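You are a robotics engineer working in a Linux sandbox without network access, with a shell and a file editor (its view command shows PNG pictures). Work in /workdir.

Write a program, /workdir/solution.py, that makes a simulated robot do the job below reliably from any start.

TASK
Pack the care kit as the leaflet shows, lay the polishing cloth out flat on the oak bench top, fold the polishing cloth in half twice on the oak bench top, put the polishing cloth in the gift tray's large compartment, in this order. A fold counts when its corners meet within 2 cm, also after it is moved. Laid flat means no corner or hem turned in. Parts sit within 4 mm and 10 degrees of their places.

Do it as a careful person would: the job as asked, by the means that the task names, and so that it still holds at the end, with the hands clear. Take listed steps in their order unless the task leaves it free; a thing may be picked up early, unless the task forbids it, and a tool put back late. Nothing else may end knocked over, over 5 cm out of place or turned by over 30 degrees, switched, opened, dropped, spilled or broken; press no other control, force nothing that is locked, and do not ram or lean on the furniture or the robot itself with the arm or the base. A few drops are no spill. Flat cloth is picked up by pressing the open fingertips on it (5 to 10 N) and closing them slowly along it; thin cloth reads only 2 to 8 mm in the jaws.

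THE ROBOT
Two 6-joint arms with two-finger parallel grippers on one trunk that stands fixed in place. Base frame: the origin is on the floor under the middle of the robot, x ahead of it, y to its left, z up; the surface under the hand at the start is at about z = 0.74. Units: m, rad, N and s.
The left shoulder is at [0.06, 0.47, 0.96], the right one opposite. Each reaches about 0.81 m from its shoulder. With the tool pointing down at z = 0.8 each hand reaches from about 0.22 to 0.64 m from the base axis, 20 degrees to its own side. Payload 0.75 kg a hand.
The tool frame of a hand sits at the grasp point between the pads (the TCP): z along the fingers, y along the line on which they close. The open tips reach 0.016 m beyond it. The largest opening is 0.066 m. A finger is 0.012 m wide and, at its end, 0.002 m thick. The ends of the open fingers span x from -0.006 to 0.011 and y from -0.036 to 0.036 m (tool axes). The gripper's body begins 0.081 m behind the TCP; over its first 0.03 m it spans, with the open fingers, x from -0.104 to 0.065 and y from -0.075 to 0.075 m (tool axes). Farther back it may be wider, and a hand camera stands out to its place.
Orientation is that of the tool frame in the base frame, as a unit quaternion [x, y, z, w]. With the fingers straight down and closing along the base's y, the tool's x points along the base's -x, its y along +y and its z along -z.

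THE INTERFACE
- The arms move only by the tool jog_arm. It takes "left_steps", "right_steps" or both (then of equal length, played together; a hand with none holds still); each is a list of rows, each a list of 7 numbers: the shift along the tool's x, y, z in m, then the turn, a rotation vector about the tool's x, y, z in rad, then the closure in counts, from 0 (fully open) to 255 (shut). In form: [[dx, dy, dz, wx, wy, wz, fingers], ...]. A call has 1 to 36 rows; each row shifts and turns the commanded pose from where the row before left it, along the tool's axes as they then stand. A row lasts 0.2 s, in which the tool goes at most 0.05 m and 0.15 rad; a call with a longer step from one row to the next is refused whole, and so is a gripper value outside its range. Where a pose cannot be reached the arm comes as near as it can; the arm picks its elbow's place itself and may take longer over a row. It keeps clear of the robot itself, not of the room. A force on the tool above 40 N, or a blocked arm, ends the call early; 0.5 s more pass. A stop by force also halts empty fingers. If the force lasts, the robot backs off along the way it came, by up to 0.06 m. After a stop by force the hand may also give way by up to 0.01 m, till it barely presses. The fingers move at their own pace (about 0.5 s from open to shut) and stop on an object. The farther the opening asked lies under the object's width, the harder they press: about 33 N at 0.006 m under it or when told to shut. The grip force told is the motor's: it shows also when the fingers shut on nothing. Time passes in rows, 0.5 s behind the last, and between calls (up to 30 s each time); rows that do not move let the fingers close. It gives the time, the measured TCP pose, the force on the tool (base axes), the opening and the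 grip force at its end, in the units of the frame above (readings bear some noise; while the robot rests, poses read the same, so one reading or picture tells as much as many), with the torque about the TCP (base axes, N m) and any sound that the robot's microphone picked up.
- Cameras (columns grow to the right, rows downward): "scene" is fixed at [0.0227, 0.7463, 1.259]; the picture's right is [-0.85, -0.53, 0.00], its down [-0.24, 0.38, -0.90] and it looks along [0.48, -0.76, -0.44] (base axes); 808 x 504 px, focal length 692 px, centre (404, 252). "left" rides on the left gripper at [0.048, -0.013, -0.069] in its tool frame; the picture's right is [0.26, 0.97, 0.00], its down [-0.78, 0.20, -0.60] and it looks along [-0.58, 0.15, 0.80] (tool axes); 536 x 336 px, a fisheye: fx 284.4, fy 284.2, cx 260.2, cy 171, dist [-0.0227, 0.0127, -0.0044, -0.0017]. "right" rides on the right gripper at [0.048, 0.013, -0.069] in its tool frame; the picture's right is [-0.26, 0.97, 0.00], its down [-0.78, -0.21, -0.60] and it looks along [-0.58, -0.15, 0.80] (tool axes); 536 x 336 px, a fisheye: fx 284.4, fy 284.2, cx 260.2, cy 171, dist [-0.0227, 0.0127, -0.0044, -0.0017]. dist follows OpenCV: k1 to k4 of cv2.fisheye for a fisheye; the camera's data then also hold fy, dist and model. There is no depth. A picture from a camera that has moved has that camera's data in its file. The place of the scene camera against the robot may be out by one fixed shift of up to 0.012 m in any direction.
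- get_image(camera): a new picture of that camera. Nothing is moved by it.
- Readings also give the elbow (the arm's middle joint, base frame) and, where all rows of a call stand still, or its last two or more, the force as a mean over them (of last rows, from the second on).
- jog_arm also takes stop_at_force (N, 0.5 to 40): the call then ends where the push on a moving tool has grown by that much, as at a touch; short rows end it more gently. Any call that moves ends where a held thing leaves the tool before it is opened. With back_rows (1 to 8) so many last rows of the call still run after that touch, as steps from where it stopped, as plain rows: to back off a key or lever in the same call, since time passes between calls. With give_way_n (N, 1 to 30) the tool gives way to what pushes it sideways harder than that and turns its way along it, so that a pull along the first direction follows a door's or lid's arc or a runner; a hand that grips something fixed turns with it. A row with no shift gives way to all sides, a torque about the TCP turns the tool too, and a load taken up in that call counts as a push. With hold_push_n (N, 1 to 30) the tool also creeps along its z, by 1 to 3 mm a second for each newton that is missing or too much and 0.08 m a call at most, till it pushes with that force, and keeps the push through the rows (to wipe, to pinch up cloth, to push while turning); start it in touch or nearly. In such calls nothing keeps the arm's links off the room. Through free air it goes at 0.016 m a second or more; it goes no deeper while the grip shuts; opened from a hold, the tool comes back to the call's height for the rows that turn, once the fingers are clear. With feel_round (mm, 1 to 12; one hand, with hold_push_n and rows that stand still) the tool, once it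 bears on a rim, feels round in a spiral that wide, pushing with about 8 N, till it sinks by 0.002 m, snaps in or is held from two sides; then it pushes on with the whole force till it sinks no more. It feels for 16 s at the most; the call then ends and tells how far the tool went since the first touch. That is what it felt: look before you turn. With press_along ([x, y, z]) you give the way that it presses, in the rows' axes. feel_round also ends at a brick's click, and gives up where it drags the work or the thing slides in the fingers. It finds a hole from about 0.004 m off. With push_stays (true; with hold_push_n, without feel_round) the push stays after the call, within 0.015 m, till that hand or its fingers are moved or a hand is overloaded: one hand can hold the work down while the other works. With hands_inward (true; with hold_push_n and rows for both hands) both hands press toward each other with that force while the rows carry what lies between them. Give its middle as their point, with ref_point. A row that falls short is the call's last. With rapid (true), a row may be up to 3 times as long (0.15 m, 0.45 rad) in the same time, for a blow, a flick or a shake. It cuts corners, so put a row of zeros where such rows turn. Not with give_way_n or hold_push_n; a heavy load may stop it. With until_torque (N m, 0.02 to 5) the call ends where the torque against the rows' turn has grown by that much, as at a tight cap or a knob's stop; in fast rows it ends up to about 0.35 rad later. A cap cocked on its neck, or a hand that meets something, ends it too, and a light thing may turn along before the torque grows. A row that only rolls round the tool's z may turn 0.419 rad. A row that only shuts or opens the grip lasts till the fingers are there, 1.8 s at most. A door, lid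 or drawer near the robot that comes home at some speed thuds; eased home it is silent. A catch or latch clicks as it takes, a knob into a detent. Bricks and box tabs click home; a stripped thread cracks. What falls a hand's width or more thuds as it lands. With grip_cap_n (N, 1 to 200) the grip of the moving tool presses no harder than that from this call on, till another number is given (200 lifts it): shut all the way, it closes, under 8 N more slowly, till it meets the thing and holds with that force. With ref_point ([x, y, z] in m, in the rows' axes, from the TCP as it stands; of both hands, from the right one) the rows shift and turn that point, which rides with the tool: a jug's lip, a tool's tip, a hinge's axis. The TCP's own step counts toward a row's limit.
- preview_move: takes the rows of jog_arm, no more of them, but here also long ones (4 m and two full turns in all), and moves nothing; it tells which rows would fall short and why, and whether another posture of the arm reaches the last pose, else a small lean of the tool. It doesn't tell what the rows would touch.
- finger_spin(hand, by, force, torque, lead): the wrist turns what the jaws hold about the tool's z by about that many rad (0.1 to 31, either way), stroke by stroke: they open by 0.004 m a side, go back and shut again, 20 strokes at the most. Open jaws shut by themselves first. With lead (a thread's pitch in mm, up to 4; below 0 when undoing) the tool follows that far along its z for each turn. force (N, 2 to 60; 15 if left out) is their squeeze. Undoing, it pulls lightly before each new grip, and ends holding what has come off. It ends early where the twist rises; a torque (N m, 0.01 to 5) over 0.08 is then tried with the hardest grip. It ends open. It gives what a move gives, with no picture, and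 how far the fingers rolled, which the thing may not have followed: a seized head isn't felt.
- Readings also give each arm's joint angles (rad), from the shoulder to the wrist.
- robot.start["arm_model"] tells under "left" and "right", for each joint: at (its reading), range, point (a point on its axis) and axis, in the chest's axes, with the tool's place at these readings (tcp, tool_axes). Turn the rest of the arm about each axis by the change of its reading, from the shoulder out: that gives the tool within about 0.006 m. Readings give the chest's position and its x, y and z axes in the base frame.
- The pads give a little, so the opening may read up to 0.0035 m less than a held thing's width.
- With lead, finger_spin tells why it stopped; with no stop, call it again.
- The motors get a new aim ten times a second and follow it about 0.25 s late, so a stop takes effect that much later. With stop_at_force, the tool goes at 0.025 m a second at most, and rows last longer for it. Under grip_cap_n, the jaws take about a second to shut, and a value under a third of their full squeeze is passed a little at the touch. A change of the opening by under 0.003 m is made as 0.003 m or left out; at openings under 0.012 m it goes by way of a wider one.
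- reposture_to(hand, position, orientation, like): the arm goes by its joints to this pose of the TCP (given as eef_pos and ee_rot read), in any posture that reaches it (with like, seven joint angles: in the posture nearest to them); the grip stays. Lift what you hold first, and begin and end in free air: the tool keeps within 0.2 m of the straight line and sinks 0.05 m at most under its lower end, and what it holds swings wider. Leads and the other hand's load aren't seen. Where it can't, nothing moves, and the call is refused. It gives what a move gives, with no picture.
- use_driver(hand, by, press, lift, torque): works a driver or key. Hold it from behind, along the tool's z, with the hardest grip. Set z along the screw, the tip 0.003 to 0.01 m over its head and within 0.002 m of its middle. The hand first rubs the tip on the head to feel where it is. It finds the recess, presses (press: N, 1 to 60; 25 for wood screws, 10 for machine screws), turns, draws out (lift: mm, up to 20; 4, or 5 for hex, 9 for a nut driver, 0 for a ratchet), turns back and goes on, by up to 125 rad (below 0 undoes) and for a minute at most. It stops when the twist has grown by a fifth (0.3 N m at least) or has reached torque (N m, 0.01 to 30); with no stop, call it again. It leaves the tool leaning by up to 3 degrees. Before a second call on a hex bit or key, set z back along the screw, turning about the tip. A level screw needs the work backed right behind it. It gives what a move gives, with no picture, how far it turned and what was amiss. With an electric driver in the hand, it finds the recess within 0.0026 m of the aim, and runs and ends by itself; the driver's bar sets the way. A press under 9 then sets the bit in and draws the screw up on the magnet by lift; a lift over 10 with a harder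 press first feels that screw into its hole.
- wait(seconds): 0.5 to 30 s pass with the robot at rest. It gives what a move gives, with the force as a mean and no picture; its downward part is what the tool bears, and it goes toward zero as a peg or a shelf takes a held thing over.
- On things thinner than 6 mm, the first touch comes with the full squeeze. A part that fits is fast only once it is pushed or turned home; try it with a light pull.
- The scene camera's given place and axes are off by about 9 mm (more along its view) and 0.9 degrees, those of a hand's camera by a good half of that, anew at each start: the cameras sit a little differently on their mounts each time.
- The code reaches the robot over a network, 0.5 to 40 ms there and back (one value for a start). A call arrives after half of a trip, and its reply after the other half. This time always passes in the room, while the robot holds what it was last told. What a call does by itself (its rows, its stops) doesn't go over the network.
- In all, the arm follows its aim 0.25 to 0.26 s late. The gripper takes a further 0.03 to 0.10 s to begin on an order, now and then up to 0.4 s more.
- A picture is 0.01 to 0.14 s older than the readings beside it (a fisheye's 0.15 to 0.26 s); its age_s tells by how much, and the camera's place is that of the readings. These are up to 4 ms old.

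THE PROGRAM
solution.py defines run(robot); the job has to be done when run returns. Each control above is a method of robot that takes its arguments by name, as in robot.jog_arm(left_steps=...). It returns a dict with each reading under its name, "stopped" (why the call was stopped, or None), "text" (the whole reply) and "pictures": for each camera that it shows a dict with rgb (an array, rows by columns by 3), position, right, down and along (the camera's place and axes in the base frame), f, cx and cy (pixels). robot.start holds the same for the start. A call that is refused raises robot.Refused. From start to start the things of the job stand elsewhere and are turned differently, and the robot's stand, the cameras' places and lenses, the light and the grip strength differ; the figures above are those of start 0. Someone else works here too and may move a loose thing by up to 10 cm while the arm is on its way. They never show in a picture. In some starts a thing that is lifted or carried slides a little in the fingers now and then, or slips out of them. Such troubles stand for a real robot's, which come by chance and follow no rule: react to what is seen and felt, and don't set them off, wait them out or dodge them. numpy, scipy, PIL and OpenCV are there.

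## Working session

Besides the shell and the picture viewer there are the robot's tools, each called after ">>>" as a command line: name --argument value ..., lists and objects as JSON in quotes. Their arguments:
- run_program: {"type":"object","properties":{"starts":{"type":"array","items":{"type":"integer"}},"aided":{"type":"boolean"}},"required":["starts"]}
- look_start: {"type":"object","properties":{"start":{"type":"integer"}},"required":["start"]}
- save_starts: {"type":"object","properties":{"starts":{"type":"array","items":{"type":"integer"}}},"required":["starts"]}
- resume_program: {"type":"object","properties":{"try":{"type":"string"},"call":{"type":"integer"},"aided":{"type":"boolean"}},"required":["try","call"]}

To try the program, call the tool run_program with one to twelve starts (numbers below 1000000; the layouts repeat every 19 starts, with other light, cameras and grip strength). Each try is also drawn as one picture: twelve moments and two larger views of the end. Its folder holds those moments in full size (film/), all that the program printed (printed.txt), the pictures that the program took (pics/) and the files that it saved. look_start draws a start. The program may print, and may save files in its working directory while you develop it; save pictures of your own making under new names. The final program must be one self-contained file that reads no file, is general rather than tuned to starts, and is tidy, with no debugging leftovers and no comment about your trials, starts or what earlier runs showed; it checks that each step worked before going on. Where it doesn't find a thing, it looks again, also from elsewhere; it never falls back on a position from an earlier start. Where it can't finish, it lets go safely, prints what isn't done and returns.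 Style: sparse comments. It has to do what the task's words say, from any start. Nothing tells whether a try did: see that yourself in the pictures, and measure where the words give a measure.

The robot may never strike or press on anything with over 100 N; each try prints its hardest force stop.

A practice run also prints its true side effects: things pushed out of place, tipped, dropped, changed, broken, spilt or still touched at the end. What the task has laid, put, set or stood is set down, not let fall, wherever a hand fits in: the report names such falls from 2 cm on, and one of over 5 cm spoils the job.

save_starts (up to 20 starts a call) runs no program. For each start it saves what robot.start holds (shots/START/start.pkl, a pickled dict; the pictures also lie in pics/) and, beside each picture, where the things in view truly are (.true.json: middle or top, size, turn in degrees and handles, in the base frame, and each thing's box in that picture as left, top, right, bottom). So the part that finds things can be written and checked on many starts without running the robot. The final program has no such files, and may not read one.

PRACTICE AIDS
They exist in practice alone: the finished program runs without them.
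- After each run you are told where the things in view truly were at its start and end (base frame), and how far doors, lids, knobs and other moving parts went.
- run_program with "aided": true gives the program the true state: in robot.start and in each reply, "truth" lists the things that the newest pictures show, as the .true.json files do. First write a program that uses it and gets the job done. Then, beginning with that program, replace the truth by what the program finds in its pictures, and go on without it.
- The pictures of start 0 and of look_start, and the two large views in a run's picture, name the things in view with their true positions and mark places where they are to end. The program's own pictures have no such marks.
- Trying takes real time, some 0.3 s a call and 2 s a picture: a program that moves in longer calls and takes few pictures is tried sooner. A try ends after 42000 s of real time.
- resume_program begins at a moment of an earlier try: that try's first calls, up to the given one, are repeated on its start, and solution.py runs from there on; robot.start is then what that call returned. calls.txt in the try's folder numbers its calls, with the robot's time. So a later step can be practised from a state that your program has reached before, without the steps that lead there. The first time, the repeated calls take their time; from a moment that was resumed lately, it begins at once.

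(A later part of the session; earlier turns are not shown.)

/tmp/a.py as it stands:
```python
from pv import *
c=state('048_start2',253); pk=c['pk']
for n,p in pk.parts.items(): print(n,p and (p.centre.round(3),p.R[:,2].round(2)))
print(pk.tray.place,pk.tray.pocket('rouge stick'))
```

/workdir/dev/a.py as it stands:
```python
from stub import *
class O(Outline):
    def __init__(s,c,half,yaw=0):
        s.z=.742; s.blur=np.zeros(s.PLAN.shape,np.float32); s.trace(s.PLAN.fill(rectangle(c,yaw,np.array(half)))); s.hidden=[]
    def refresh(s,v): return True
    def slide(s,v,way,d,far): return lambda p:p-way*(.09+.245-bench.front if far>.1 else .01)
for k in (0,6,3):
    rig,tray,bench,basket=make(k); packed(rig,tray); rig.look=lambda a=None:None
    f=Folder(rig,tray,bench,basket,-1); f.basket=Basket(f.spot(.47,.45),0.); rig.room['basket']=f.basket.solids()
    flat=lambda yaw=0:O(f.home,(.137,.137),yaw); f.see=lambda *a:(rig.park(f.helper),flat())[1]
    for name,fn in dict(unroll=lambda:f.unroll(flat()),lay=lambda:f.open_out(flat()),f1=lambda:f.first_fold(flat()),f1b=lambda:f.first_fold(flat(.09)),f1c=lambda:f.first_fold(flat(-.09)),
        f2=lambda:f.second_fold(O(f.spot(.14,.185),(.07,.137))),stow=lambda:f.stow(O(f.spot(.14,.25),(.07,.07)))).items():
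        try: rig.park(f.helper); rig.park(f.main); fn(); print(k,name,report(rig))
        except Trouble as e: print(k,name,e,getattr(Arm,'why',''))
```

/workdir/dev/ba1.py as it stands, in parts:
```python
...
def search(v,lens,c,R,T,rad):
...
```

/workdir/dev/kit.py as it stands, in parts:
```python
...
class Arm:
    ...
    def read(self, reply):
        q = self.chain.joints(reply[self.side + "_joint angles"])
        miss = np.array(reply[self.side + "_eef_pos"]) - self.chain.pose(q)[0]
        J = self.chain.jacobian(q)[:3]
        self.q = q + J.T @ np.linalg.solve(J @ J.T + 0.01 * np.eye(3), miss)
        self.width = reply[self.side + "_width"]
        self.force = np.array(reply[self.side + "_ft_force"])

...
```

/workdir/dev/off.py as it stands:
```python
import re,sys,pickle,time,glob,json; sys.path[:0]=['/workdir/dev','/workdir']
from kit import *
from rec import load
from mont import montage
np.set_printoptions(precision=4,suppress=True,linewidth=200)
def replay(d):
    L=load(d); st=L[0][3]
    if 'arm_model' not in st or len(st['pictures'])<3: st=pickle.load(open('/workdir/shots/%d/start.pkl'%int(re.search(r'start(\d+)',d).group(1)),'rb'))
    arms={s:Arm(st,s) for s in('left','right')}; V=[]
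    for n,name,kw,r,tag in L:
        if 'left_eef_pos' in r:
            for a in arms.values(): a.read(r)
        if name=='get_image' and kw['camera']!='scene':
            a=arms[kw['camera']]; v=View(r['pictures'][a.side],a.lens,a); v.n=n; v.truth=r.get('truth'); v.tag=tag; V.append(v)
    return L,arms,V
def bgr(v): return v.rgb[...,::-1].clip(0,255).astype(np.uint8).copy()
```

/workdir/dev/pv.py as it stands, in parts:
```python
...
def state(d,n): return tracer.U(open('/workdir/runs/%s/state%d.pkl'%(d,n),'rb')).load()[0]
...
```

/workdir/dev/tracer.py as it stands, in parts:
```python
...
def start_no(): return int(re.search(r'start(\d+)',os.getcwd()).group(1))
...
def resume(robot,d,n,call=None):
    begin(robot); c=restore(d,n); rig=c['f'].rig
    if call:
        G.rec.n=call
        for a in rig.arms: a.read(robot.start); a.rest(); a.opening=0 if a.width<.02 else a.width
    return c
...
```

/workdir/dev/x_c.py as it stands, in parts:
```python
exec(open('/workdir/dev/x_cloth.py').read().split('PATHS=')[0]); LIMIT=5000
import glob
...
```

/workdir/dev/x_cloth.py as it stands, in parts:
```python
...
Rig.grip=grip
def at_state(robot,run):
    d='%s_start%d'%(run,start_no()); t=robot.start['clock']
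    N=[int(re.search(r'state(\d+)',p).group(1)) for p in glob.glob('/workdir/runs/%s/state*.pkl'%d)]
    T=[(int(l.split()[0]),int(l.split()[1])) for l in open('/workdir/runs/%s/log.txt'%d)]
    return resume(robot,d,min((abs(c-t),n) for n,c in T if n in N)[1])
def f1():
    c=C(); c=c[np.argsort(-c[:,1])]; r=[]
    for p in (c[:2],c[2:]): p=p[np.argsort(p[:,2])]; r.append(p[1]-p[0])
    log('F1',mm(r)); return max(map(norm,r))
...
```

```bash
cd /workdir; tail -30 runs/086_start12/printed.txt; tail -20 runs/086_start12/log.txt; cat src/c_arm.py src/d_rig.py
```

```text
 128  322     stopped an arm has not got to its goal
 133  329     stopped stopped in row 6 (right hand): the force on the tool passed its limit at 40 N (the readings are from
 134  331     stopped stopped in row 4 (right hand): the force on the tool passed its limit at 40 N (the readings are from
 134  331  see@127 RAISED Stopped('stopped in row 4 (right hand): the force on the tool passed its limit at 40 N (the readings are from 
 134  331  EXC Stopped('stopped in row 4 (right hand): the force on the tool passed its limit at 40 N (the readings are from after the stop) (hand on the other arm); the commanded pose is now the measured one') [('run', 8), ('see', 8), ('see', 1792), ('views', 1777), ('sweep', 916), ('follow', 68), ('follow', 577), ('play', 555)]


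class Trouble(Exception):
    """A step cannot go on as planned."""


def shell(low, high, step=0.014):
    """Points on the edges of a box and on its face toward the fingertips."""
    axes = [np.linspace(a, b, math.ceil((b - a) / step) + 1) for a, b in zip(low, high)]
    points = np.array(list(itertools.product(*axes)))
    outer = np.isclose(points, low) | np.isclose(points, high)
    return points[(outer.sum(1) >= 2) | np.isclose(points[:, 2], high[2])]


HAND_BODY = np.vstack([shell((-0.022, -0.075, -0.108), (0.024, 0.075, -0.081)),
                       shell((-0.104, -0.022, -0.138), (-0.06, 0.022, -0.101)),
                       shell((0.035, -0.025, -0.1), (0.065, 0.025, -0.073)),
                       shell((-0.022, -0.03, -0.2), (0.022, 0.03, -0.125), 0.03)])
HAND_BALLS = np.array([[0, y, z] for y in (-0.055, -0.02, 0.02, 0.055) for z in (-0.095, -0.055)]
                      + [[0, -0.02, -0.012], [0, 0.02, -0.012], [-0.08, 0, -0.118], [-0.04, 0, -0.12],
                         [0.045, 0, -0.085], [0, 0, -0.135], [0, 0, -0.17]])
TIPS = np.array([0.0035, 0.0, TIP])


@functools.lru_cache(maxsize=None)
def finger_points(width):
    depths = (0, 0.006, 0.012, 0.02, 0.028, 0.036, 0.045, 0.055, 0.065, 0.075)
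    return np.vstack([finger_section(width, side, d) for side in (-1, 1) for d in depths])


def tip_pose(xy, height, R):
    """The tool's pose with its fingertips at a height over a place on the bench."""
    return at(xy, BENCH_Z + height + 0.005 * abs(R[2, 0])) - R @ TIPS, R


class Arm:
    """One arm and its camera. `errors` holds joint offsets, joint sag, and the camera's shift and turn."""
    SPREAD = np.array([0.03, 0.015, 0.015, 0.06, 0.03, 0.02] + [0.002, 0.002, 0.002] + [0.005] * 3 + [0.006] * 3)
    LAG = np.array([0.002, 0.019, 0.006, 0.0015, 0.003, 0.001])

    def __init__(self, start, side):
        self.side = side
        self.chain = Chain(start["arm_model"][side], np.array(start["chest position"]))
        self.outward = math.copysign(1.0, self.chain.shoulder[1])
        self.errors = np.zeros(len(self.SPREAD))
        self.read(start)
        self.rest()
        self.opening, self.load = OPEN, np.zeros((0, 3))
        picture, (p, R) = start["pictures"][side], self.chain.pose(self.q)
        axes = np.column_stack([picture[k] for k in ("right", "down", "along")])
        self.nominal_mount = R.T @ (picture["position"] - p), Rotation.from_matrix(R.T @ axes).as_matrix()
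        self.lens, self.gains = Lens(picture), np.ones(3, np.float32)

    def read(self, reply):
        q = self.chain.joints(reply[self.side + "_joint angles"])
        miss = np.array(reply[self.side + "_eef_pos"]) - self.chain.pose(q)[0]
        J = self.chain.jacobian(q)[:3]
        self.q = q + J.T @ np.linalg.solve(J @ J.T + 0.01 * np.eye(3), miss)
        self.width = reply[self.side + "_width"]
        self.force = np.array(reply[self.side + "_ft_force"])

    def rest(self):
        """Takes the measured pose as the commanded one."""
        self.goal, self.lead, self.command = self.q.copy(), np.zeros(6), self.chain.pose(self.q)

    def astray(self):
        (p, R), (wanted, facing) = self.pose(), self.aim()
        return norm(p - wanted) > 0.03 or norm(rotvec(R.T @ facing)) > 0.2

    def offsets(self, q, errors):
        bend = np.array([0, math.sin(q[1] + self.chain.crook), math.sin(q[1] + q[2]) - 1, math.sin(q[3]), 0, 0])
        return errors[:6] + bend * np.r_[0, errors[6:9], 0, 0]

    def pose(self, q=None, errors=None):
        q = self.q if q is None else q
        return self.chain.pose(q + self.offsets(q, self.errors if errors is None else errors))

    def aim(self):
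        return self.pose(self.goal)

    def solve(self, p, R, slack=0.0):
        q = self.chain.solve(p, R, slack)
        return None if q is None else q - self.offsets(q, self.errors)

    def leaning(self, p, R, slack=0.012):
        """R, leant away from the shoulder as little as brings the place p into reach."""
        axis = unit(np.cross(at(p - self.chain.shoulder, 0), UP))
        for lean in np.arange(0, 1.3, 0.02):
            leant = rot(axis * lean) @ R
            if self.chain.solve(p, leant, slack) is not None:
                return leant
        return R

    def track(self, poses, q=None, pieces=12):
        """Joint angles along straight lines through the poses, or None where the arm cannot follow."""
        q, track = self.goal if q is None else q, []
        p0, R0 = self.pose(q)
        for p, R in poses:
            turn = rotvec(R0.T @ R)
            for t in np.arange(1, pieces + 1) / pieces:
                before, q = q, self.solve(p0 + t * (p - p0), R0 @ rot(turn * t))
                if q is None or np.abs(q - before).max() > 1.2:
                    return None
                track.append(q)
            p0, R0 = p, R
        return track

    def tips(self):
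        p, R = self.pose()
        return p + R @ TIPS

    def upright(self, share=1.0):
        """The tool's orientation with a share of its lean taken out."""
        R = self.aim()[1]
        return blend(R, swing(R[:, 2], -UP) @ R, share)

    def balls(self, q):
        """The middles of balls of 0.035 m radius that cover the arm and the hand."""
        points, _, p, R = self.chain.links(q + self.offsets(q, self.errors))
        return np.vstack([np.linspace(points[1], points[2], 6)[2:], np.linspace(points[2], points[3], 9)[1:],
                          p + HAND_BALLS @ R.T])

    def mount(self, errors=None):
        e = self.errors if errors is None else errors
        return self.nominal_mount[0] + e[9:12], rot(e[12:15]) @ self.nominal_mount[1]

    def camera(self, q, errors=None):
        (p, R), (m, M) = self.pose(q, errors), self.mount(errors)
        return p + R @ m, R @ M

    def clear_pixels(self, width):
        """The part of the hand camera's picture that its own fingers leave free."""
        clear = (self.lens.grid[..., 2] > 0.5).astype(np.uint8)
        clear[[0, -1]] = clear[:, [0, -1]] = 0
        m, M = self.mount()
        for side in (-1, 1):
            tip, middle, back = (finger_section(width, side, d) for d in (0.0, 0.046, 0.075))
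            bulge = np.array([[0, 0, 0], [0, side * 0.014, 0]] * 2)
            for solid in (np.vstack([tip, middle]), np.vstack([middle + bulge, back + bulge * 0.3])):
                t = np.linspace(0, 1, 6)[:, None, None, None]
                points = (solid[:, None] * t + solid[None] * (1 - t)).reshape(-1, 3)
                hull = cv2.convexHull(np.round(self.lens.pixels((points - m) @ M)).astype(np.int32))
                cv2.fillConvexPoly(clear, hull, 0)
        return cv2.erode(clear, disc(2))

    def facing(self, target, distance, R, ray=(-0.3, 0.0, 0.95)):
        """The tool's place from which its camera has the target ahead of the fingertips."""
        return np.asarray(target, float) - R @ (unit(ray) * distance + self.mount()[0])

    def row(self, q, opening):
        """The jog row to joint angles q; it leads each joint by what its friction holds back."""
        change = np.clip(self.lead + 10 * (q - self.goal), -self.LAG, self.LAG) - self.lead
        p0, R0 = self.command
        for share in (1.0, 0.5, 0.2, 0.0):
            p1, R1 = self.chain.pose(q + self.lead + share * change)
            if norm(p1 - p0) < 0.049:
                break
        shift, turn = R0.T @ (p1 - p0), rotvec(R0.T @ R1)
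        shift, turn = shift / max(1.0, norm(shift) / 0.0495), turn / max(1.0, norm(turn) / 0.148)
        self.goal, self.lead, self.opening = q, self.lead + share * change, opening
        self.command = p0 + R0 @ shift, R0 @ rot(turn)
        return [*map(float, shift), *map(float, turn), round(255 * (1 - opening / OPEN))]


class Stopped(Trouble):
    """The robot ended a move early."""


class Rig:
    """Both arms and the cameras."""

    def __init__(self, robot):
        self.robot = robot
        self.left, self.right = self.arms = Arm(robot.start, "left"), Arm(robot.start, "right")
        self.scene_lens = Lens(robot.start["pictures"]["scene"])
        self.room = {"bench": [Solid((0.7, 0, BENCH_Z - 0.1), np.eye(3), (0.6, 1.0, 0.1))],
                     "trunk": [Solid((0, 0, 0.7), np.eye(3), (0.17, 0.6, 0.135))]}

    def other(self, arm):
        return self.right if arm is self.left else self.left

    def look(self, arm=None):
        name = arm.side if arm else "scene"
        return View(self.robot.get_image(camera=name)["pictures"][name], arm.lens if arm else self.scene_lens, arm)

    def play(self, rows, trust=0.5, **options):
        """Runs jog rows; `trust` is how much of the miss at the end is put down to the commanded pose."""
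        count = len(next(iter(rows.values())))
        for i in range(0, count, 36):
            try:
                reply = self.robot.jog_arm(**{a.side + "_steps": r[i:i + 36] for a, r in rows.items()}, **options)
            except self.robot.Refused as refusal:
                reply = dict(self.robot.wait(seconds=0.5), stopped=str(refusal))
            for arm in self.arms:
                arm.read(reply)
            astray = i + 36 >= count and trust and any(arm.astray() for arm in rows)
            if reply["stopped"] or astray:
                for arm in rows:
                    arm.rest()
                raise Stopped(reply["stopped"] or "an arm has not got to its goal")
        for arm in rows:
            arm.command = arm.chain.pose(arm.goal + arm.lead + trust * (arm.q - arm.goal))

    def follow(self, tracks, speed=0.2, opening=None, still=0, **options):
        """Moves along tracks of joint angles, of one length for both arms, at a limited pace."""
        tracks = {a: np.vstack([a.goal] + list(t)) for a, t in tracks.items()}
        cost = 1e-6
        for arm, track in tracks.items():
            poses = [arm.chain.pose(q) for q in track]
            cost = np.maximum(cost, [max(norm(b[0] - a[0]) / min(0.2 * speed, 0.042), norm(rotvec(a[1].T @ b[1])) / 0.12)
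                                     for a, b in zip(poses, poses[1:])])
            cost = np.maximum(cost, np.abs(np.diff(track, axis=0)).max(1) / 0.14)
        clock = np.r_[0, np.cumsum(cost)]
        times = np.linspace(0, clock[-1], math.ceil(clock[-1]) + 1)[1:]
        if clock[-1] > 2 and speed > 0.05:
            times = np.r_[0.3 * times[0], times[:-1], clock[-1] - 0.3 * times[0], clock[-1]]
        rows = {}
        for arm, track in tracks.items():
            steps = np.column_stack([np.interp(times, clock, column) for column in track.T])
            width = arm.opening if opening is None else opening
            rows[arm] = [arm.row(q, width) for q in list(steps) + [steps[-1]] * still]
        self.play(rows, **options)

    def move(self, paths, speed=0.2, **options):
        """Moves tools in straight lines through lists of poses."""
        tracks = {arm: arm.track(poses) for arm, poses in paths.items()}
        if any(track is None for track in tracks.values()):
            raise Trouble("a pose is out of reach")
        self.follow(tracks, speed, **options)

    def home_in(self, arm, pose, point):
        """Comes down to a pose until a point of the tool reads true; friction then acts alike on the way on down."""
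        p, R = pose
        q, back = arm.solve(p, R), arm.solve(p + 0.008 * UP, R)
        if q is None or back is None:
            raise Trouble("a pose is out of reach")
        back += 0.004 * np.sign(back - q)
        for _ in range(4):
            self.play({arm: [arm.row(k, arm.opening) for k in (back, back, (back + q) / 2, q, q)]}, trust=0.6)
            place, facing = arm.pose()
            if norm((place + facing @ point - p - R @ point) * (1, 1, 0.25)) < 0.0011:
                return

    def push(self, arm, rows, force, **options):
        """Runs rows while the tool bears down with a force."""
        with contextlib.suppress(Stopped):
            self.play({arm: rows}, trust=0, hold_push_n=force, press_along=(-arm.aim()[1][2]).tolist(), **options)
            arm.goal = arm.q.copy()
            p, R = arm.chain.pose(arm.q + arm.lead)
            arm.command = p - 0.003 * UP, R

    def grip(self, arms, opening, rows=1, **options):
        steps = {a: [a.row(a.goal, w) for w in np.linspace(a.opening, opening, rows + 1)[1:]] for a in arms}
        self.play(steps, trust=0.0, **options)

    def gap(self, points, ignore=()):
        """The least distance from points to the known things in the room."""
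        return min(solid.gaps(points).min() for name, solids in self.room.items() if name not in ignore
                   for solid in solids)

    def hand_gap(self, pose, opening, ignore=(), touch=()):
        """The room round a hand at a pose; its fingers alone may touch the things named in `touch`."""
        p, R = pose
        return min(self.gap(p + finger_points(round(opening, 3)) @ R.T, (*ignore, *touch)),
                   self.gap(p + HAND_BODY @ R.T, ignore) - 0.003)

    def arm_gap(self, arm, q, opening=None):
        (p, R), opening = arm.pose(q), arm.opening if opening is None else opening
        points = np.vstack([finger_points(round(opening, 3)), HAND_BODY, arm.load])
        return min(self.gap(p + points @ R.T), self.gap(arm.balls(q)[3:12]) - 0.03)

    def apart(self, arm, q, other_q=None):
        other = self.other(arm)
        offsets = arm.balls(q)[:, None] - other.balls(other.goal if other_q is None else other_q)
        return float(np.linalg.norm(offsets, axis=-1).min()) - 0.07

    def route(self, arm, q, opening):
        """Joint angles by which the arm gets to q clear of the room and the other arm, or None."""
        def raised(q, z, pull):
            p, R = arm.pose(q)
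            p = at(p - pull * unit(at(p - arm.chain.shoulder, 0)), max(z, p[2]))
            lifted = arm.solve(p, arm.leaning(p, R))
            return q if lifted is None or np.abs(lifted - q).max() > 1.2 else lifted

        def clear(way):
            track = np.vstack([np.linspace(a, b, int(np.abs((b - a) * [1, 1, 1, 0.4, 0.4, 0.2]).max() / 0.04) + 2)[1:]
                               for a, b in zip(way, way[1:])])
            for k in track:
                p = arm.pose(k)[0]
                need = min([0.018] + [gap - 0.003 + 0.1 * max(0.0, norm(p - place) - 0.04) for place, gap in ends])
                if self.arm_gap(arm, k, opening) < need or self.apart(arm, k) < between:
                    return None
            return track
        ends = [(arm.pose(k)[0], self.arm_gap(arm, k, opening)) for k in (arm.goal, q)]
        between = min(0.015, self.apart(arm, arm.goal) - 0.003)
        for z, pull in ((0, 0), (0.84, 0), (0.87, 0), (0.9, 0), (0.93, 0), (0.96, 0.06), (0.87, 0.15), (1.05, 0.04), (1.05, 0.15)):
            track = clear([arm.goal, raised(arm.goal, z, pull), raised(q, z, pull), q] if z else [arm.goal, q])
            if track is not None:
                return track
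        return None

    def go(self, arm, q, opening=None, speed=0.2, alone=True, **options):
        """Takes an arm through free air to joint angles q; if it works alone, the other one makes way."""
        if q is None:
            raise Trouble("a pose is out of reach")
        widest = max(arm.opening, opening or 0.0, arm.width)
        track = self.route(arm, q, widest)
        if track is None and alone:
            self.park(self.other(arm))
            track = self.route(arm, q, widest)
        if track is None:
            raise Trouble(f"there is no free way for the {arm.side} arm")
        self.follow({arm: track}, speed, opening, **options)

    def park(self, arm):
        q = arm.solve(arm.chain.shoulder + [0.27, -0.05 * arm.outward, 0.07], downward(0))
        if np.abs(q - arm.goal).max() > 0.1:
            self.go(arm, q, alone=False)
```

```bash
cd /workdir; cat runs/086_start12/calls.txt | tail -12 | cut -c1-250; grep -n -E "see@|CHECK|F1" runs/085_start12/log.txt | tail; ls runs/085_start12 | head -30; sed -n 150,158p runs/085_start12/calls.txt | cut -c1-150; cat dev/tracer.py
```

```text
150 313.4 s get_image
151 317.0 s jog_arm
152 317.0 s get_image
153 318.2 s jog_arm
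154 319.7 s jog_arm
155 322.2 s jog_arm
156 324.8 s jog_arm
157 324.8 s get_image
158 327.4 s jog_arm
159 327.5 s get_image
160 329.7 s jog_arm
161 331.3 s jog_arm
10:  60  133   see@54  share 0.38 c[439, -228] short 128  w66.0/66.0 [[413,-247,1],[362,-177,3],[387,-339,1],[540,-311,1]] 0.41
12:  71  156    see@65  share 0.39 c[441, -173] short 130  w66.0/66.0 [[413,-159,1],[450,-84,2],[316,-167,1],[409,-304,1]] 0.42
14:  82  175    see@76  share 0.39 c[420, -130] short 126  w66.0/66.0 [[401,-109,1],[465,-54,3],[307,-82,1],[347,-243,1]] 0.42
19: 109  229     see@102  share 0.91 c[365, -220] short 15  w30.2/65.8 [[507,-354,13],[496,-84,2],[225,-98,1],[232,-361,2]] 0.96
23: 122  251   see@114  share 0.93 c[468, -214] short 12  w30.2/66.0 [[605,-356,13],[603,-81,2],[336,-83,10],[332,-350,5]] 0.97
25: 133  270   see@127  share 0.93 c[423, -195] short 14  w30.2/66.0 [[559,-338,13],[564,-70,2],[292,-62,11],[287,-334,3]] 0.98
35: 161  332  see@154  share 0.50 c[415, -126] short 77  w24.8/66.0 [[554,-196,1],[279,-189,1],[278,-190,10],[552,-194,5]] 0.51
36: 161  332  F1 [[2, -2, -4], [1, 1, -9]]
37: 161  332  CHECK ('r', (0.02, 0.05, 5), (0.01, 0.05, 4))
46: 190  394  see@183  share 0.26 c[341, -127] short 107  w25.0/65.5 [[420,-185,1],[409,-156,1],[397,-173,1],[400,-199,1]] 0.26
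calls.txt
film.png
log.pkl
log.txt
printed.txt
solution.py
state0.pkl
state102.pkl
state114.pkl
state127.pkl
state154.pkl
state183.pkl
state34.pkl
state54.pkl
state65.pkl
state76.pkl
150 313.4 s get_image
151 317.0 s jog_arm
152 317.0 s get_image
153 318.2 s jog_arm
154 319.7 s jog_arm
155 323.7 s jog_arm
156 327.1 s jog_arm
157 327.1 s get_image
158 330.4 s jog_arm
"""dev harness: traces kit methods into log.txt, saves states for resuming"""
import sys,os,re,time,pickle,functools,traceback,io; sys.path[:0]=['/workdir/dev']
import kit
from kit import *
from rec import Rec
np.set_printoptions(precision=4,suppress=True,linewidth=200)
class G: rec=None; depth=0; T={}; off=np.zeros(3); f=None; ctx={}; base=0
def mm(v): return np.round(np.asarray(v)*1000).astype(int).tolist()
def log(*a): print('%4d %4d'%(G.rec.n,G.rec.clock),' '*G.depth,*a,file=G.f,flush=True)
def truth(n):
    for t in G.rec.truth or []: G.T[t['name']]=t
    return G.T.get(n)
def cloth():
    c=truth('polishing cloth')
    return '' if not c else '%s %.2f'%(str(mm(np.array(c['own_corners'])+G.off-[0,0,.74])).replace(' ',''),c['lies_open'])
def start_no(): return int(re.search(r'start(\d+)',os.getcwd()).group(1))
class P(pickle.Pickler):
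    def persistent_id(s,o):
        if isinstance(o,Rec): return 'rec'
        if isinstance(o,View): return 'view'
kit.Lens.__getstate__=lambda s:{k:v for k,v in s.__dict__.items() if k!='grid'}
def _set(s,d): s.__dict__.update(d); s.grid=s.rays(np.dstack(np.meshgrid(np.arange(s.shape[1]),np.arange(s.shape[0]))))
kit.Lens.__setstate__=_set
class U(pickle.Unpickler):
    def persistent_load(s,k): return G.rec if k=='rec' else None
def save():
    with open('state%d.pkl'%G.rec.n,'wb') as f: P(f).dump((G.ctx,G.off,G.T))
def restore(d,n):
    G.ctx,G.off,G.T=U(open('/workdir/runs/%s/state%d.pkl'%(d,n),'rb')).load(); G.rec.n=n; return G.ctx
def begin(robot):
    G.rec=Rec(robot); G.f=open('log.txt','w'); return G.rec
def brief(r):
    if isinstance(r,Outline): return 'share %.2f'%r.share+(' c%s short %d '%(mm(r.centre[:2]),r.shortfall()[0]*1000) if r.share>.04 else '')
    if isinstance(r,Basket): return '%s %.0f'%(mm(r.place[:2]),math.degrees(r.yaw))
    if isinstance(r,np.ndarray): return str(mm(r)) if r.size<4 else ''
    if isinstance(r,Arm): return r.side
    if isinstance(r,(bool,np.bool_,str)): return str(r)
    if isinstance(r,float): return '%.3f'%r
    if hasattr(r,'brief'): return r.brief()
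    return ''
def trace(cls,names,saving=(),state=cloth):
    for n in names.split():
        def w(fn,n=n):
            @functools.wraps(fn)
            def g(s,*a,**k):
                if n in saving: save()
                n0=G.rec.n; G.depth+=1; tag=G.rec.tag; G.rec.tag=n
                try: r=fn(s,*a,**k)
                except Exception as e:
                    G.depth-=1; G.rec.tag=tag; log('%s@%d'%(n,n0),'RAISED',repr(e)[:110]); raise
                G.depth-=1; G.rec.tag=tag; log('%s@%d'%(n,n0),brief(a[0]) if a and isinstance(a[0],(Arm,str)) else '',brief(r),'w%.1f/%.1f'%tuple(x.width*1000 for x in s.rig.arms),state()); return r
            return g
        setattr(cls,n,w(getattr(cls,n)))
_follow=Rig.follow
def follow(s,tracks,*a,**k):
    for arm,t in tracks.items():
        t=[arm.goal]+list(t)
        if len(t)==2: t=list(np.linspace(t[0],t[1],6))
        t=t[::max(1,len(t)//12)]+t[-1:]
        pts=np.vstack([p+np.vstack([finger_points(round(arm.width,3)),HAND_BODY])@R.T for p,R in map(arm.pose,t)])
        for n,so in s.room.items():
            if n not in('bench','unseen') and so and n not in G.ctx.get('quiet',()):
                g=min(x.gaps(pts).min() for x in so)
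                if g<.003: log('  near',arm.side,n,round(g*1000))
    T={a:[a.goal]+list(tracks.get(a,[a.goal]*len(next(iter(tracks.values()))))) for a in s.arms}
    g=min(s.apart(s.left,a,b) for a,b in list(zip(T[s.left],T[s.right]))[::3])
    if g<0: log('  arms apart',round(g*1000))
    try: return _follow(s,tracks,*a,**k)
    except Stopped as e: log('  stopped',str(e)[:100]); raise
Rig.follow=follow
def guarded(fn):
    def run(robot):
        try: fn(robot)
        except Exception as ex:
            log('EXC',repr(ex),[(f.name,f.lineno) for f in traceback.extract_tb(ex.__traceback__) if f.name!='g'][1:])
    return run
def cached(rig):
    """calibration and bench of starts 0-18 from the stored survey"""
    E,pl,T=pickle.load(open('/workdir/tmp/cal%d.pkl'%start_no(),'rb')); bench,basket=pickle.load(open('/workdir/tmp/bench%d.pkl'%start_no(),'rb'))
    for a in rig.arms: a.errors=E[a.side]
    tray=Tray(pl); G.off=at(pl[:2]-T['gift tray']['centre'][:2],0); G.T=T
    rig.room.update(bench.solids,tray=tray.solids(),basket=basket.solids())
    return tray,bench,basket
def resume(robot,d,n,call=None):
    begin(robot); c=restore(d,n); rig=c['f'].rig
    if call:
        G.rec.n=call
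        for a in rig.arms: a.read(robot.start); a.rest(); a.opening=0 if a.width<.02 else a.width
    return c
def pic(*cs):
    for c in cs or ['scene']: G.rec.get_image(camera=c)
    log('pic',*[mm(a.tips()-[0,0,.74]) for a in G.ctx['f'].rig.arms],cloth())
def stepwise(rig,*cs):
    mv=rig.move
    def move(paths,*a,**k):
        for i in range(len(next(iter(paths.values())))):
            mv({x:p[i:i+1] for x,p in paths.items()},*a,**k); pic(*cs)
    rig.move=move
```

```bash
cd /workdir; python3 - <<'E'
s=open('dev/x_cloth.py').read()
old=s[s.index("def at_state"):s.index("def f1()")]
new='''def at_state(robot,run):
    d='%s_start%d'%(run,start_no()); t=robot.start['clock']
    N=[int(re.search(r'state(\\d+)',p).group(1)) for p in glob.glob('/workdir/runs/%s/state*.pkl'%d)]
    T=[(int(l.split()[0]),float(l.split()[1])) for l in open('/workdir/runs/%s/calls.txt'%d) if l[0].isdigit()]
    return resume(robot,d,min((abs(c-t),n) for n,c in T if n in N)[1])
'''
open('dev/x_cloth.py','w').write(s.replace(old,new))
E
echo 0 > tmp/n; head -3 runs/085_start12/calls.txt
```

```text
1 2.3 s jog_arm
2 6.7 s jog_arm
3 6.8 s get_image
```

>>> resume_program --try "085_start12" --call 154 --aided true

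```text
start 12: the program ran to its end; ended at 386 s after 36 calls; force stops 0; side effects: care basket was pushed out of place; picture: runs/087_start12/film.png
truly, at the start (base frame, m): silver dip jar middle [0.455, 0.251, 0.772], turned -118.0 degrees; gem wash bottle middle [0.636, 0.231, 0.755], turned -93.0 degrees; rouge stick middle [0.391, 0.206, 0.769], turned 108.0 degrees; polish stick middle [0.277, 0.283, 0.772], turned 47.0 degrees; buffing block middle [0.34, 0.315, 0.768], turned -17.0 degrees; polishing cloth middle [0.513, -0.402, 0.759], its own corners [[0.621, -0.333, 0.781], [0.442, -0.305, 0.745], [0.402, -0.459, 0.745], [0.583, -0.478, 0.747]], 41% lying open; oak bench top top [0.645, 0.085, 0.74], turned -90.0 degrees; gift tray's large compartment top [0.396, 0.085, 0.745], turned -90.0 degrees; care goods board middle [0.44, 0.265, 0.744], turned -90.0 degrees; gift tray middle [0.43, 0.085, 0.753], turned -90.0 degrees; small basket middle [0.51, -0.4, 0.77], turned -105.0 degrees
truly, at the end (base frame, m): silver dip jar middle [0.455, 0.251, 0.772], turned -118.0 degrees; gem wash bottle middle [0.636, 0.231, 0.755], turned -93.0 degrees; rouge stick middle [0.391, 0.206, 0.769], turned 108.0 degrees; polish stick middle [0.277, 0.283, 0.772], turned 47.0 degrees; buffing block middle [0.34, 0.315, 0.768], turned -17.0 degrees; polishing cloth middle [0.334, -0.117, 0.751], its own corners [[0.425, -0.144, 0.742], [0.392, -0.17, 0.745], [0.378, -0.179, 0.747], [0.415, -0.17, 0.741]], 26% lying open; oak bench top top [0.645, 0.085, 0.74], turned -90.0 degrees; gift tray's large compartment top [0.396, 0.085, 0.745], turned -90.0 degrees; gift tray middle [0.43, 0.085, 0.753], turned -90.0 degrees; care goods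 board middle [0.44, 0.265, 0.744], turned -90.0 degrees
```

```bash
cd /workdir; cat runs/087_start12/log.txt; grep -n get_image runs/087_start12/calls.txt | tail -18 | tr '\n' ' '; cat dev/pp.py
```

```text
 161  332  see@154  share 0.50 c[415, -126] short 78  w24.8/66.0 [[554,-196,1],[279,-189,1],[278,-190,10],[552,-194,5]] 0.51
 161  332  CHECK ((0.012, 0.018), 0.055, 6, 1, 0)
 166  344  mid [[412, -75, 0], [412, -186, 0]] lean 0.45 0.15 [[554,-196,1],[279,-189,1],[278,-190,10],[552,-194,5]] 0.51
 171  352  shut 4.0 [26, -11, 10] 8.6 [29, 4, 6] [39, 49, 6, 4]
 175  354  held 0.004 0.0082 [-74, -63, 90, 89]
 177  356  pic [440, -81, 89] [440, -185, 89] [[524,-183,1],[372,-178,1],[384,-188,2],[526,-177,2]] 0.26
 179  359  pic [470, -77, 166] [469, -180, 160] [[515,-125,27],[451,-172,47],[431,-172,55],[509,-158,35]] 0.13
 181  362  pic [292, -76, 17] [295, -181, 17] [[425,-137,1],[396,-166,7],[381,-176,8],[417,-164,2]] 0.23
 190  386  see@183  share 0.27 c[337, -119] short 117  w25.0/66.0 [[429,-141,2],[396,-167,5],[382,-176,7],[419,-167,1]] 0.26
 190  386  F2 [[10, 26, 1], [-23, 0, 4], [-37, -9, 6]] 59
148:148 307.2 s get_image 150:150 313.4 s get_image 152:152 317.0 s get_image 157:157 327.2 s get_image 159:159 330.5 s get_image 161:161 332.9 s get_image 165:165 344.8 s get_image 166:166 344.9 s get_image 170:170 352.0 s get_image 171:171 352.1 s get_image 174:174 354.8 s get_image 175:175 354.9 s get_image 177:177 356.2 s get_image 179:179 359.3 s get_image 181:181 362.9 s get_image 186:186 380.8 s get_image 188:188 383.4 s get_image 190:190 386.0 s get_image """pp.py run cols scale call.. : pictures by call number (scene cropped)"""
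from off import *
ims=[];lab=[]
for d in sorted(glob.glob('/workdir/runs/'+sys.argv[1].replace('_','_start'))):
  L=load(d)
  for n,name,kw,r,tag in L:
    if name=='get_image' and str(n) in sys.argv[4:]:
        for c,p in r['pictures'].items():
            im=p['rgb'][...,::-1]
            im=cv2.resize(im[60:250,430:733],(536,336)) if c=='scene' else im
            ims.append((255*(im/255)**.75).astype(np.uint8)); lab.append('%s:%d'%(d.split('start')[1],n))
montage(ims,'/workdir/tmp/m.png',int(sys.argv[2]),float(sys.argv[3]),lab)
```

```bash
cd /workdir/dev; python3 pp.py 087_12 3 0.8 165 166 170 171 174 175 177 179 181 186 188 190
```

```text
(no output)
```

View /workdir/tmp/m.png

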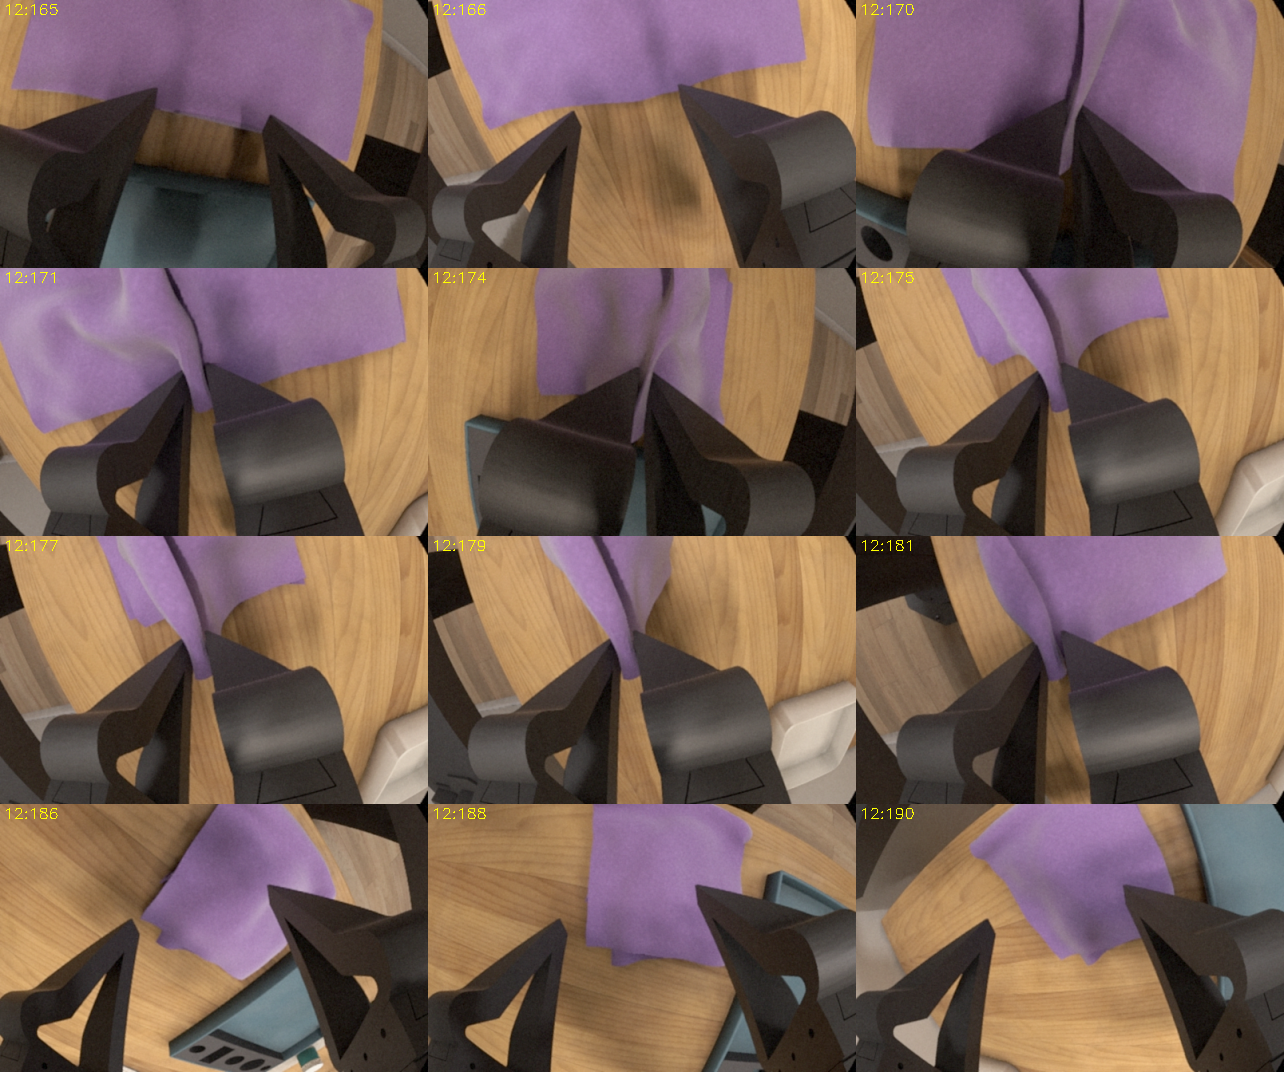

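```bash
cd /workdir; for d in runs/081_start*; do grep -B6 "second_fold@" $d/log.txt | grep -E "pinch|release" | cut -c1-130; done | head -34; grep -n -A12 "^def downward" src/a_geom.py; grep -n -A10 "^def finger_section" src/*.py; cat dev/k2.py
```

```text
 162  305    pinch right True 3.1 [50, 15, -3]
 168  312   release [349, -289, 14] [[418,-338,1],[398,-304,7],[423,-328,14],[412,-329,3]] 0.27
 206  409    pinch right True 7.2 [55, 19, -5]
 212  417   release [376, -315, 14] [[436,-364,1],[467,-228,9],[407,-338,4],[424,-361,12]] 0.32
 562 1077    pinch right True 2.7 [19, -20, 25]
 568 1084   release [366, -258, 17] [[417,-310,16],[383,-285,23],[413,-249,23],[416,-308,8]] 0.25
 232  432    pinch right True 2.5 [42, 18, 1]
 238  439   release [302, -279, 14] [[357,-330,1],[343,-292,31],[346,-286,46],[346,-327,3]] 0.26
 382  689    pinch right True 2.3 [46, 12, 16]
 388  697   release [306, -284, 14] [[363,-332,1],[333,-265,40],[355,-295,43],[352,-328,7]] 0.26
 531  952    pinch right True 2.9 [51, 14, 13]
 537  959   release [316, -297, 13] [[370,-342,7],[344,-271,38],[372,-286,26],[368,-329,12]] 0.26
 224  415    pinch right True 2.5 [50, 27, -1]
 230  422   release [368, -292, 15] [[426,-342,1],[404,-258,26],[428,-277,39],[419,-340,3]] 0.25
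 173  347    pinch right True 6.2 [60, 7, 27]
 179  354   release [368, -314, 14] [[433,-360,1],[421,-279,8],[432,-337,43],[411,-361,4]] 0.24
 310  586    pinch right True 2.4 [52, 15, 31]
 316  593   release [386, -295, 14] [[453,-332,4],[438,-288,50],[451,-305,25],[428,-339,5]] 0.26
 654 1222    pinch right True 2.6 [43, 23, -15]
 660 1230   release [377, -291, 13] [[435,-335,8],[415,-256,9],[423,-332,11],[445,-325,11]] 0.26
 486  890    pinch right True 7.0 [50, 16, -11]
 492  897   release [351, -289, 14] [[405,-284,54],[397,-267,12],[407,-341,3],[418,-316,2]] 0.26
 266  499    pinch right True 3.6 [29, 16, 2]
 272  506   release [359, -282, 14] [[422,-327,1],[378,-265,29],[407,-314,19],[425,-325,1]] 0.28
 232  445    pinch right True 2.7 [50, 23, -14]
 238  452   release [364, -311, 15] [[427,-366,1],[364,-268,17],[431,-307,43],[422,-361,7]] 0.27
 156  293    pinch right True 2.7 [32, 21, 13]
 162  300   release [314, -291, 14] [[378,-336,1],[335,-268,32],[355,-323,27],[369,-318,13]] 0.26
 183  355    pinch right True 7.7 [56, 16, 4]
 189  363   release [357, -288, 14] [[422,-296,27],[406,-300,35],[418,-331,1],[410,-332,1]] 0.27
77:def downward(yaw, lean=0.0, toward=None):
78-    """Fingers down, camera looking along yaw, the fingers leant to point toward a bearing."""
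79-    toward = yaw if toward is None else toward
80-    return rot(np.cross(heading(toward), UP) * lean) @ rz(yaw) @ np.diag([-1.0, 1.0, -1.0])
81-
82-
83-def blend(R0, R1, share):
84-    return R0 @ rot(rotvec(R0.T @ R1) * share)
85-
86-
87-class Solid:
88-    """A box, rounded about its z axis by a radius; with no width of its own it is a cylinder."""
89-
src/b_view.py:52:def finger_section(width, side, depth):
src/b_view.py-53-    """The corners of a finger's cross-section at a depth from its tip, in tool axes."""
src/b_view.py-54-    near, far = 0.0084 + 0.208 * depth, -0.0013 - 0.345 * depth
src/b_view.py-55-    inner, outer = width / 2 - 0.0004 + 0.095 * depth, width / 2 + 0.0013 + 0.4 * depth
src/b_view.py-56-    return np.array([[x, side * y, TIP - depth] for x in (near, far) for y in (inner, outer)])
src/b_view.py-57-
src/b_view.py-58-
src/b_view.py-59-def finger_edges(width):
src/b_view.py-60-    """Points, directions and outward normals along the fingers' outline as their camera sees it."""
src/b_view.py-61-    rows = []
src/b_view.py-62-    for side in (-1, 1):
exec(open('a.py').read().split('for k in')[0]); exec(open('mid.py').read())
pic=lambda *a:0; log=lambda *a:print('  ',*a) if a[0] in('lean','held','mid') else 0; cloth=lambda:''; C=lambda:np.zeros((4,3))
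for k in (0,6):
    rig,tray,bench,basket=make(k); packed(rig,tray); rig.look=lambda a=None:None
    f=Folder(rig,tray,bench,basket,-1); f.basket=Basket(f.spot(.47,.45),0.); rig.room['basket']=f.basket.solids()
    for name,fn in dict(t1=lambda:gather(f,O(f.spot(.145,.16),(.137,.137)),(.02,.02),.04,5,0),d1=lambda:drape(f,f.spot(.15,.045),math.pi/2),t2=lambda:gather(f,O(f.spot(.15,.1),(.137,.069)),(.012,.018),.055,6),d2=lambda:drape(f,f.spot(.03,.1),0,lean=.15)).items():
        try:
            if name[0]=='t': rig.park(f.helper); rig.park(f.main)
            fn(); print(k,name,report(rig,.012))
        except Trouble as e: print(k,name,e,getattr(Arm,'why',''))
```

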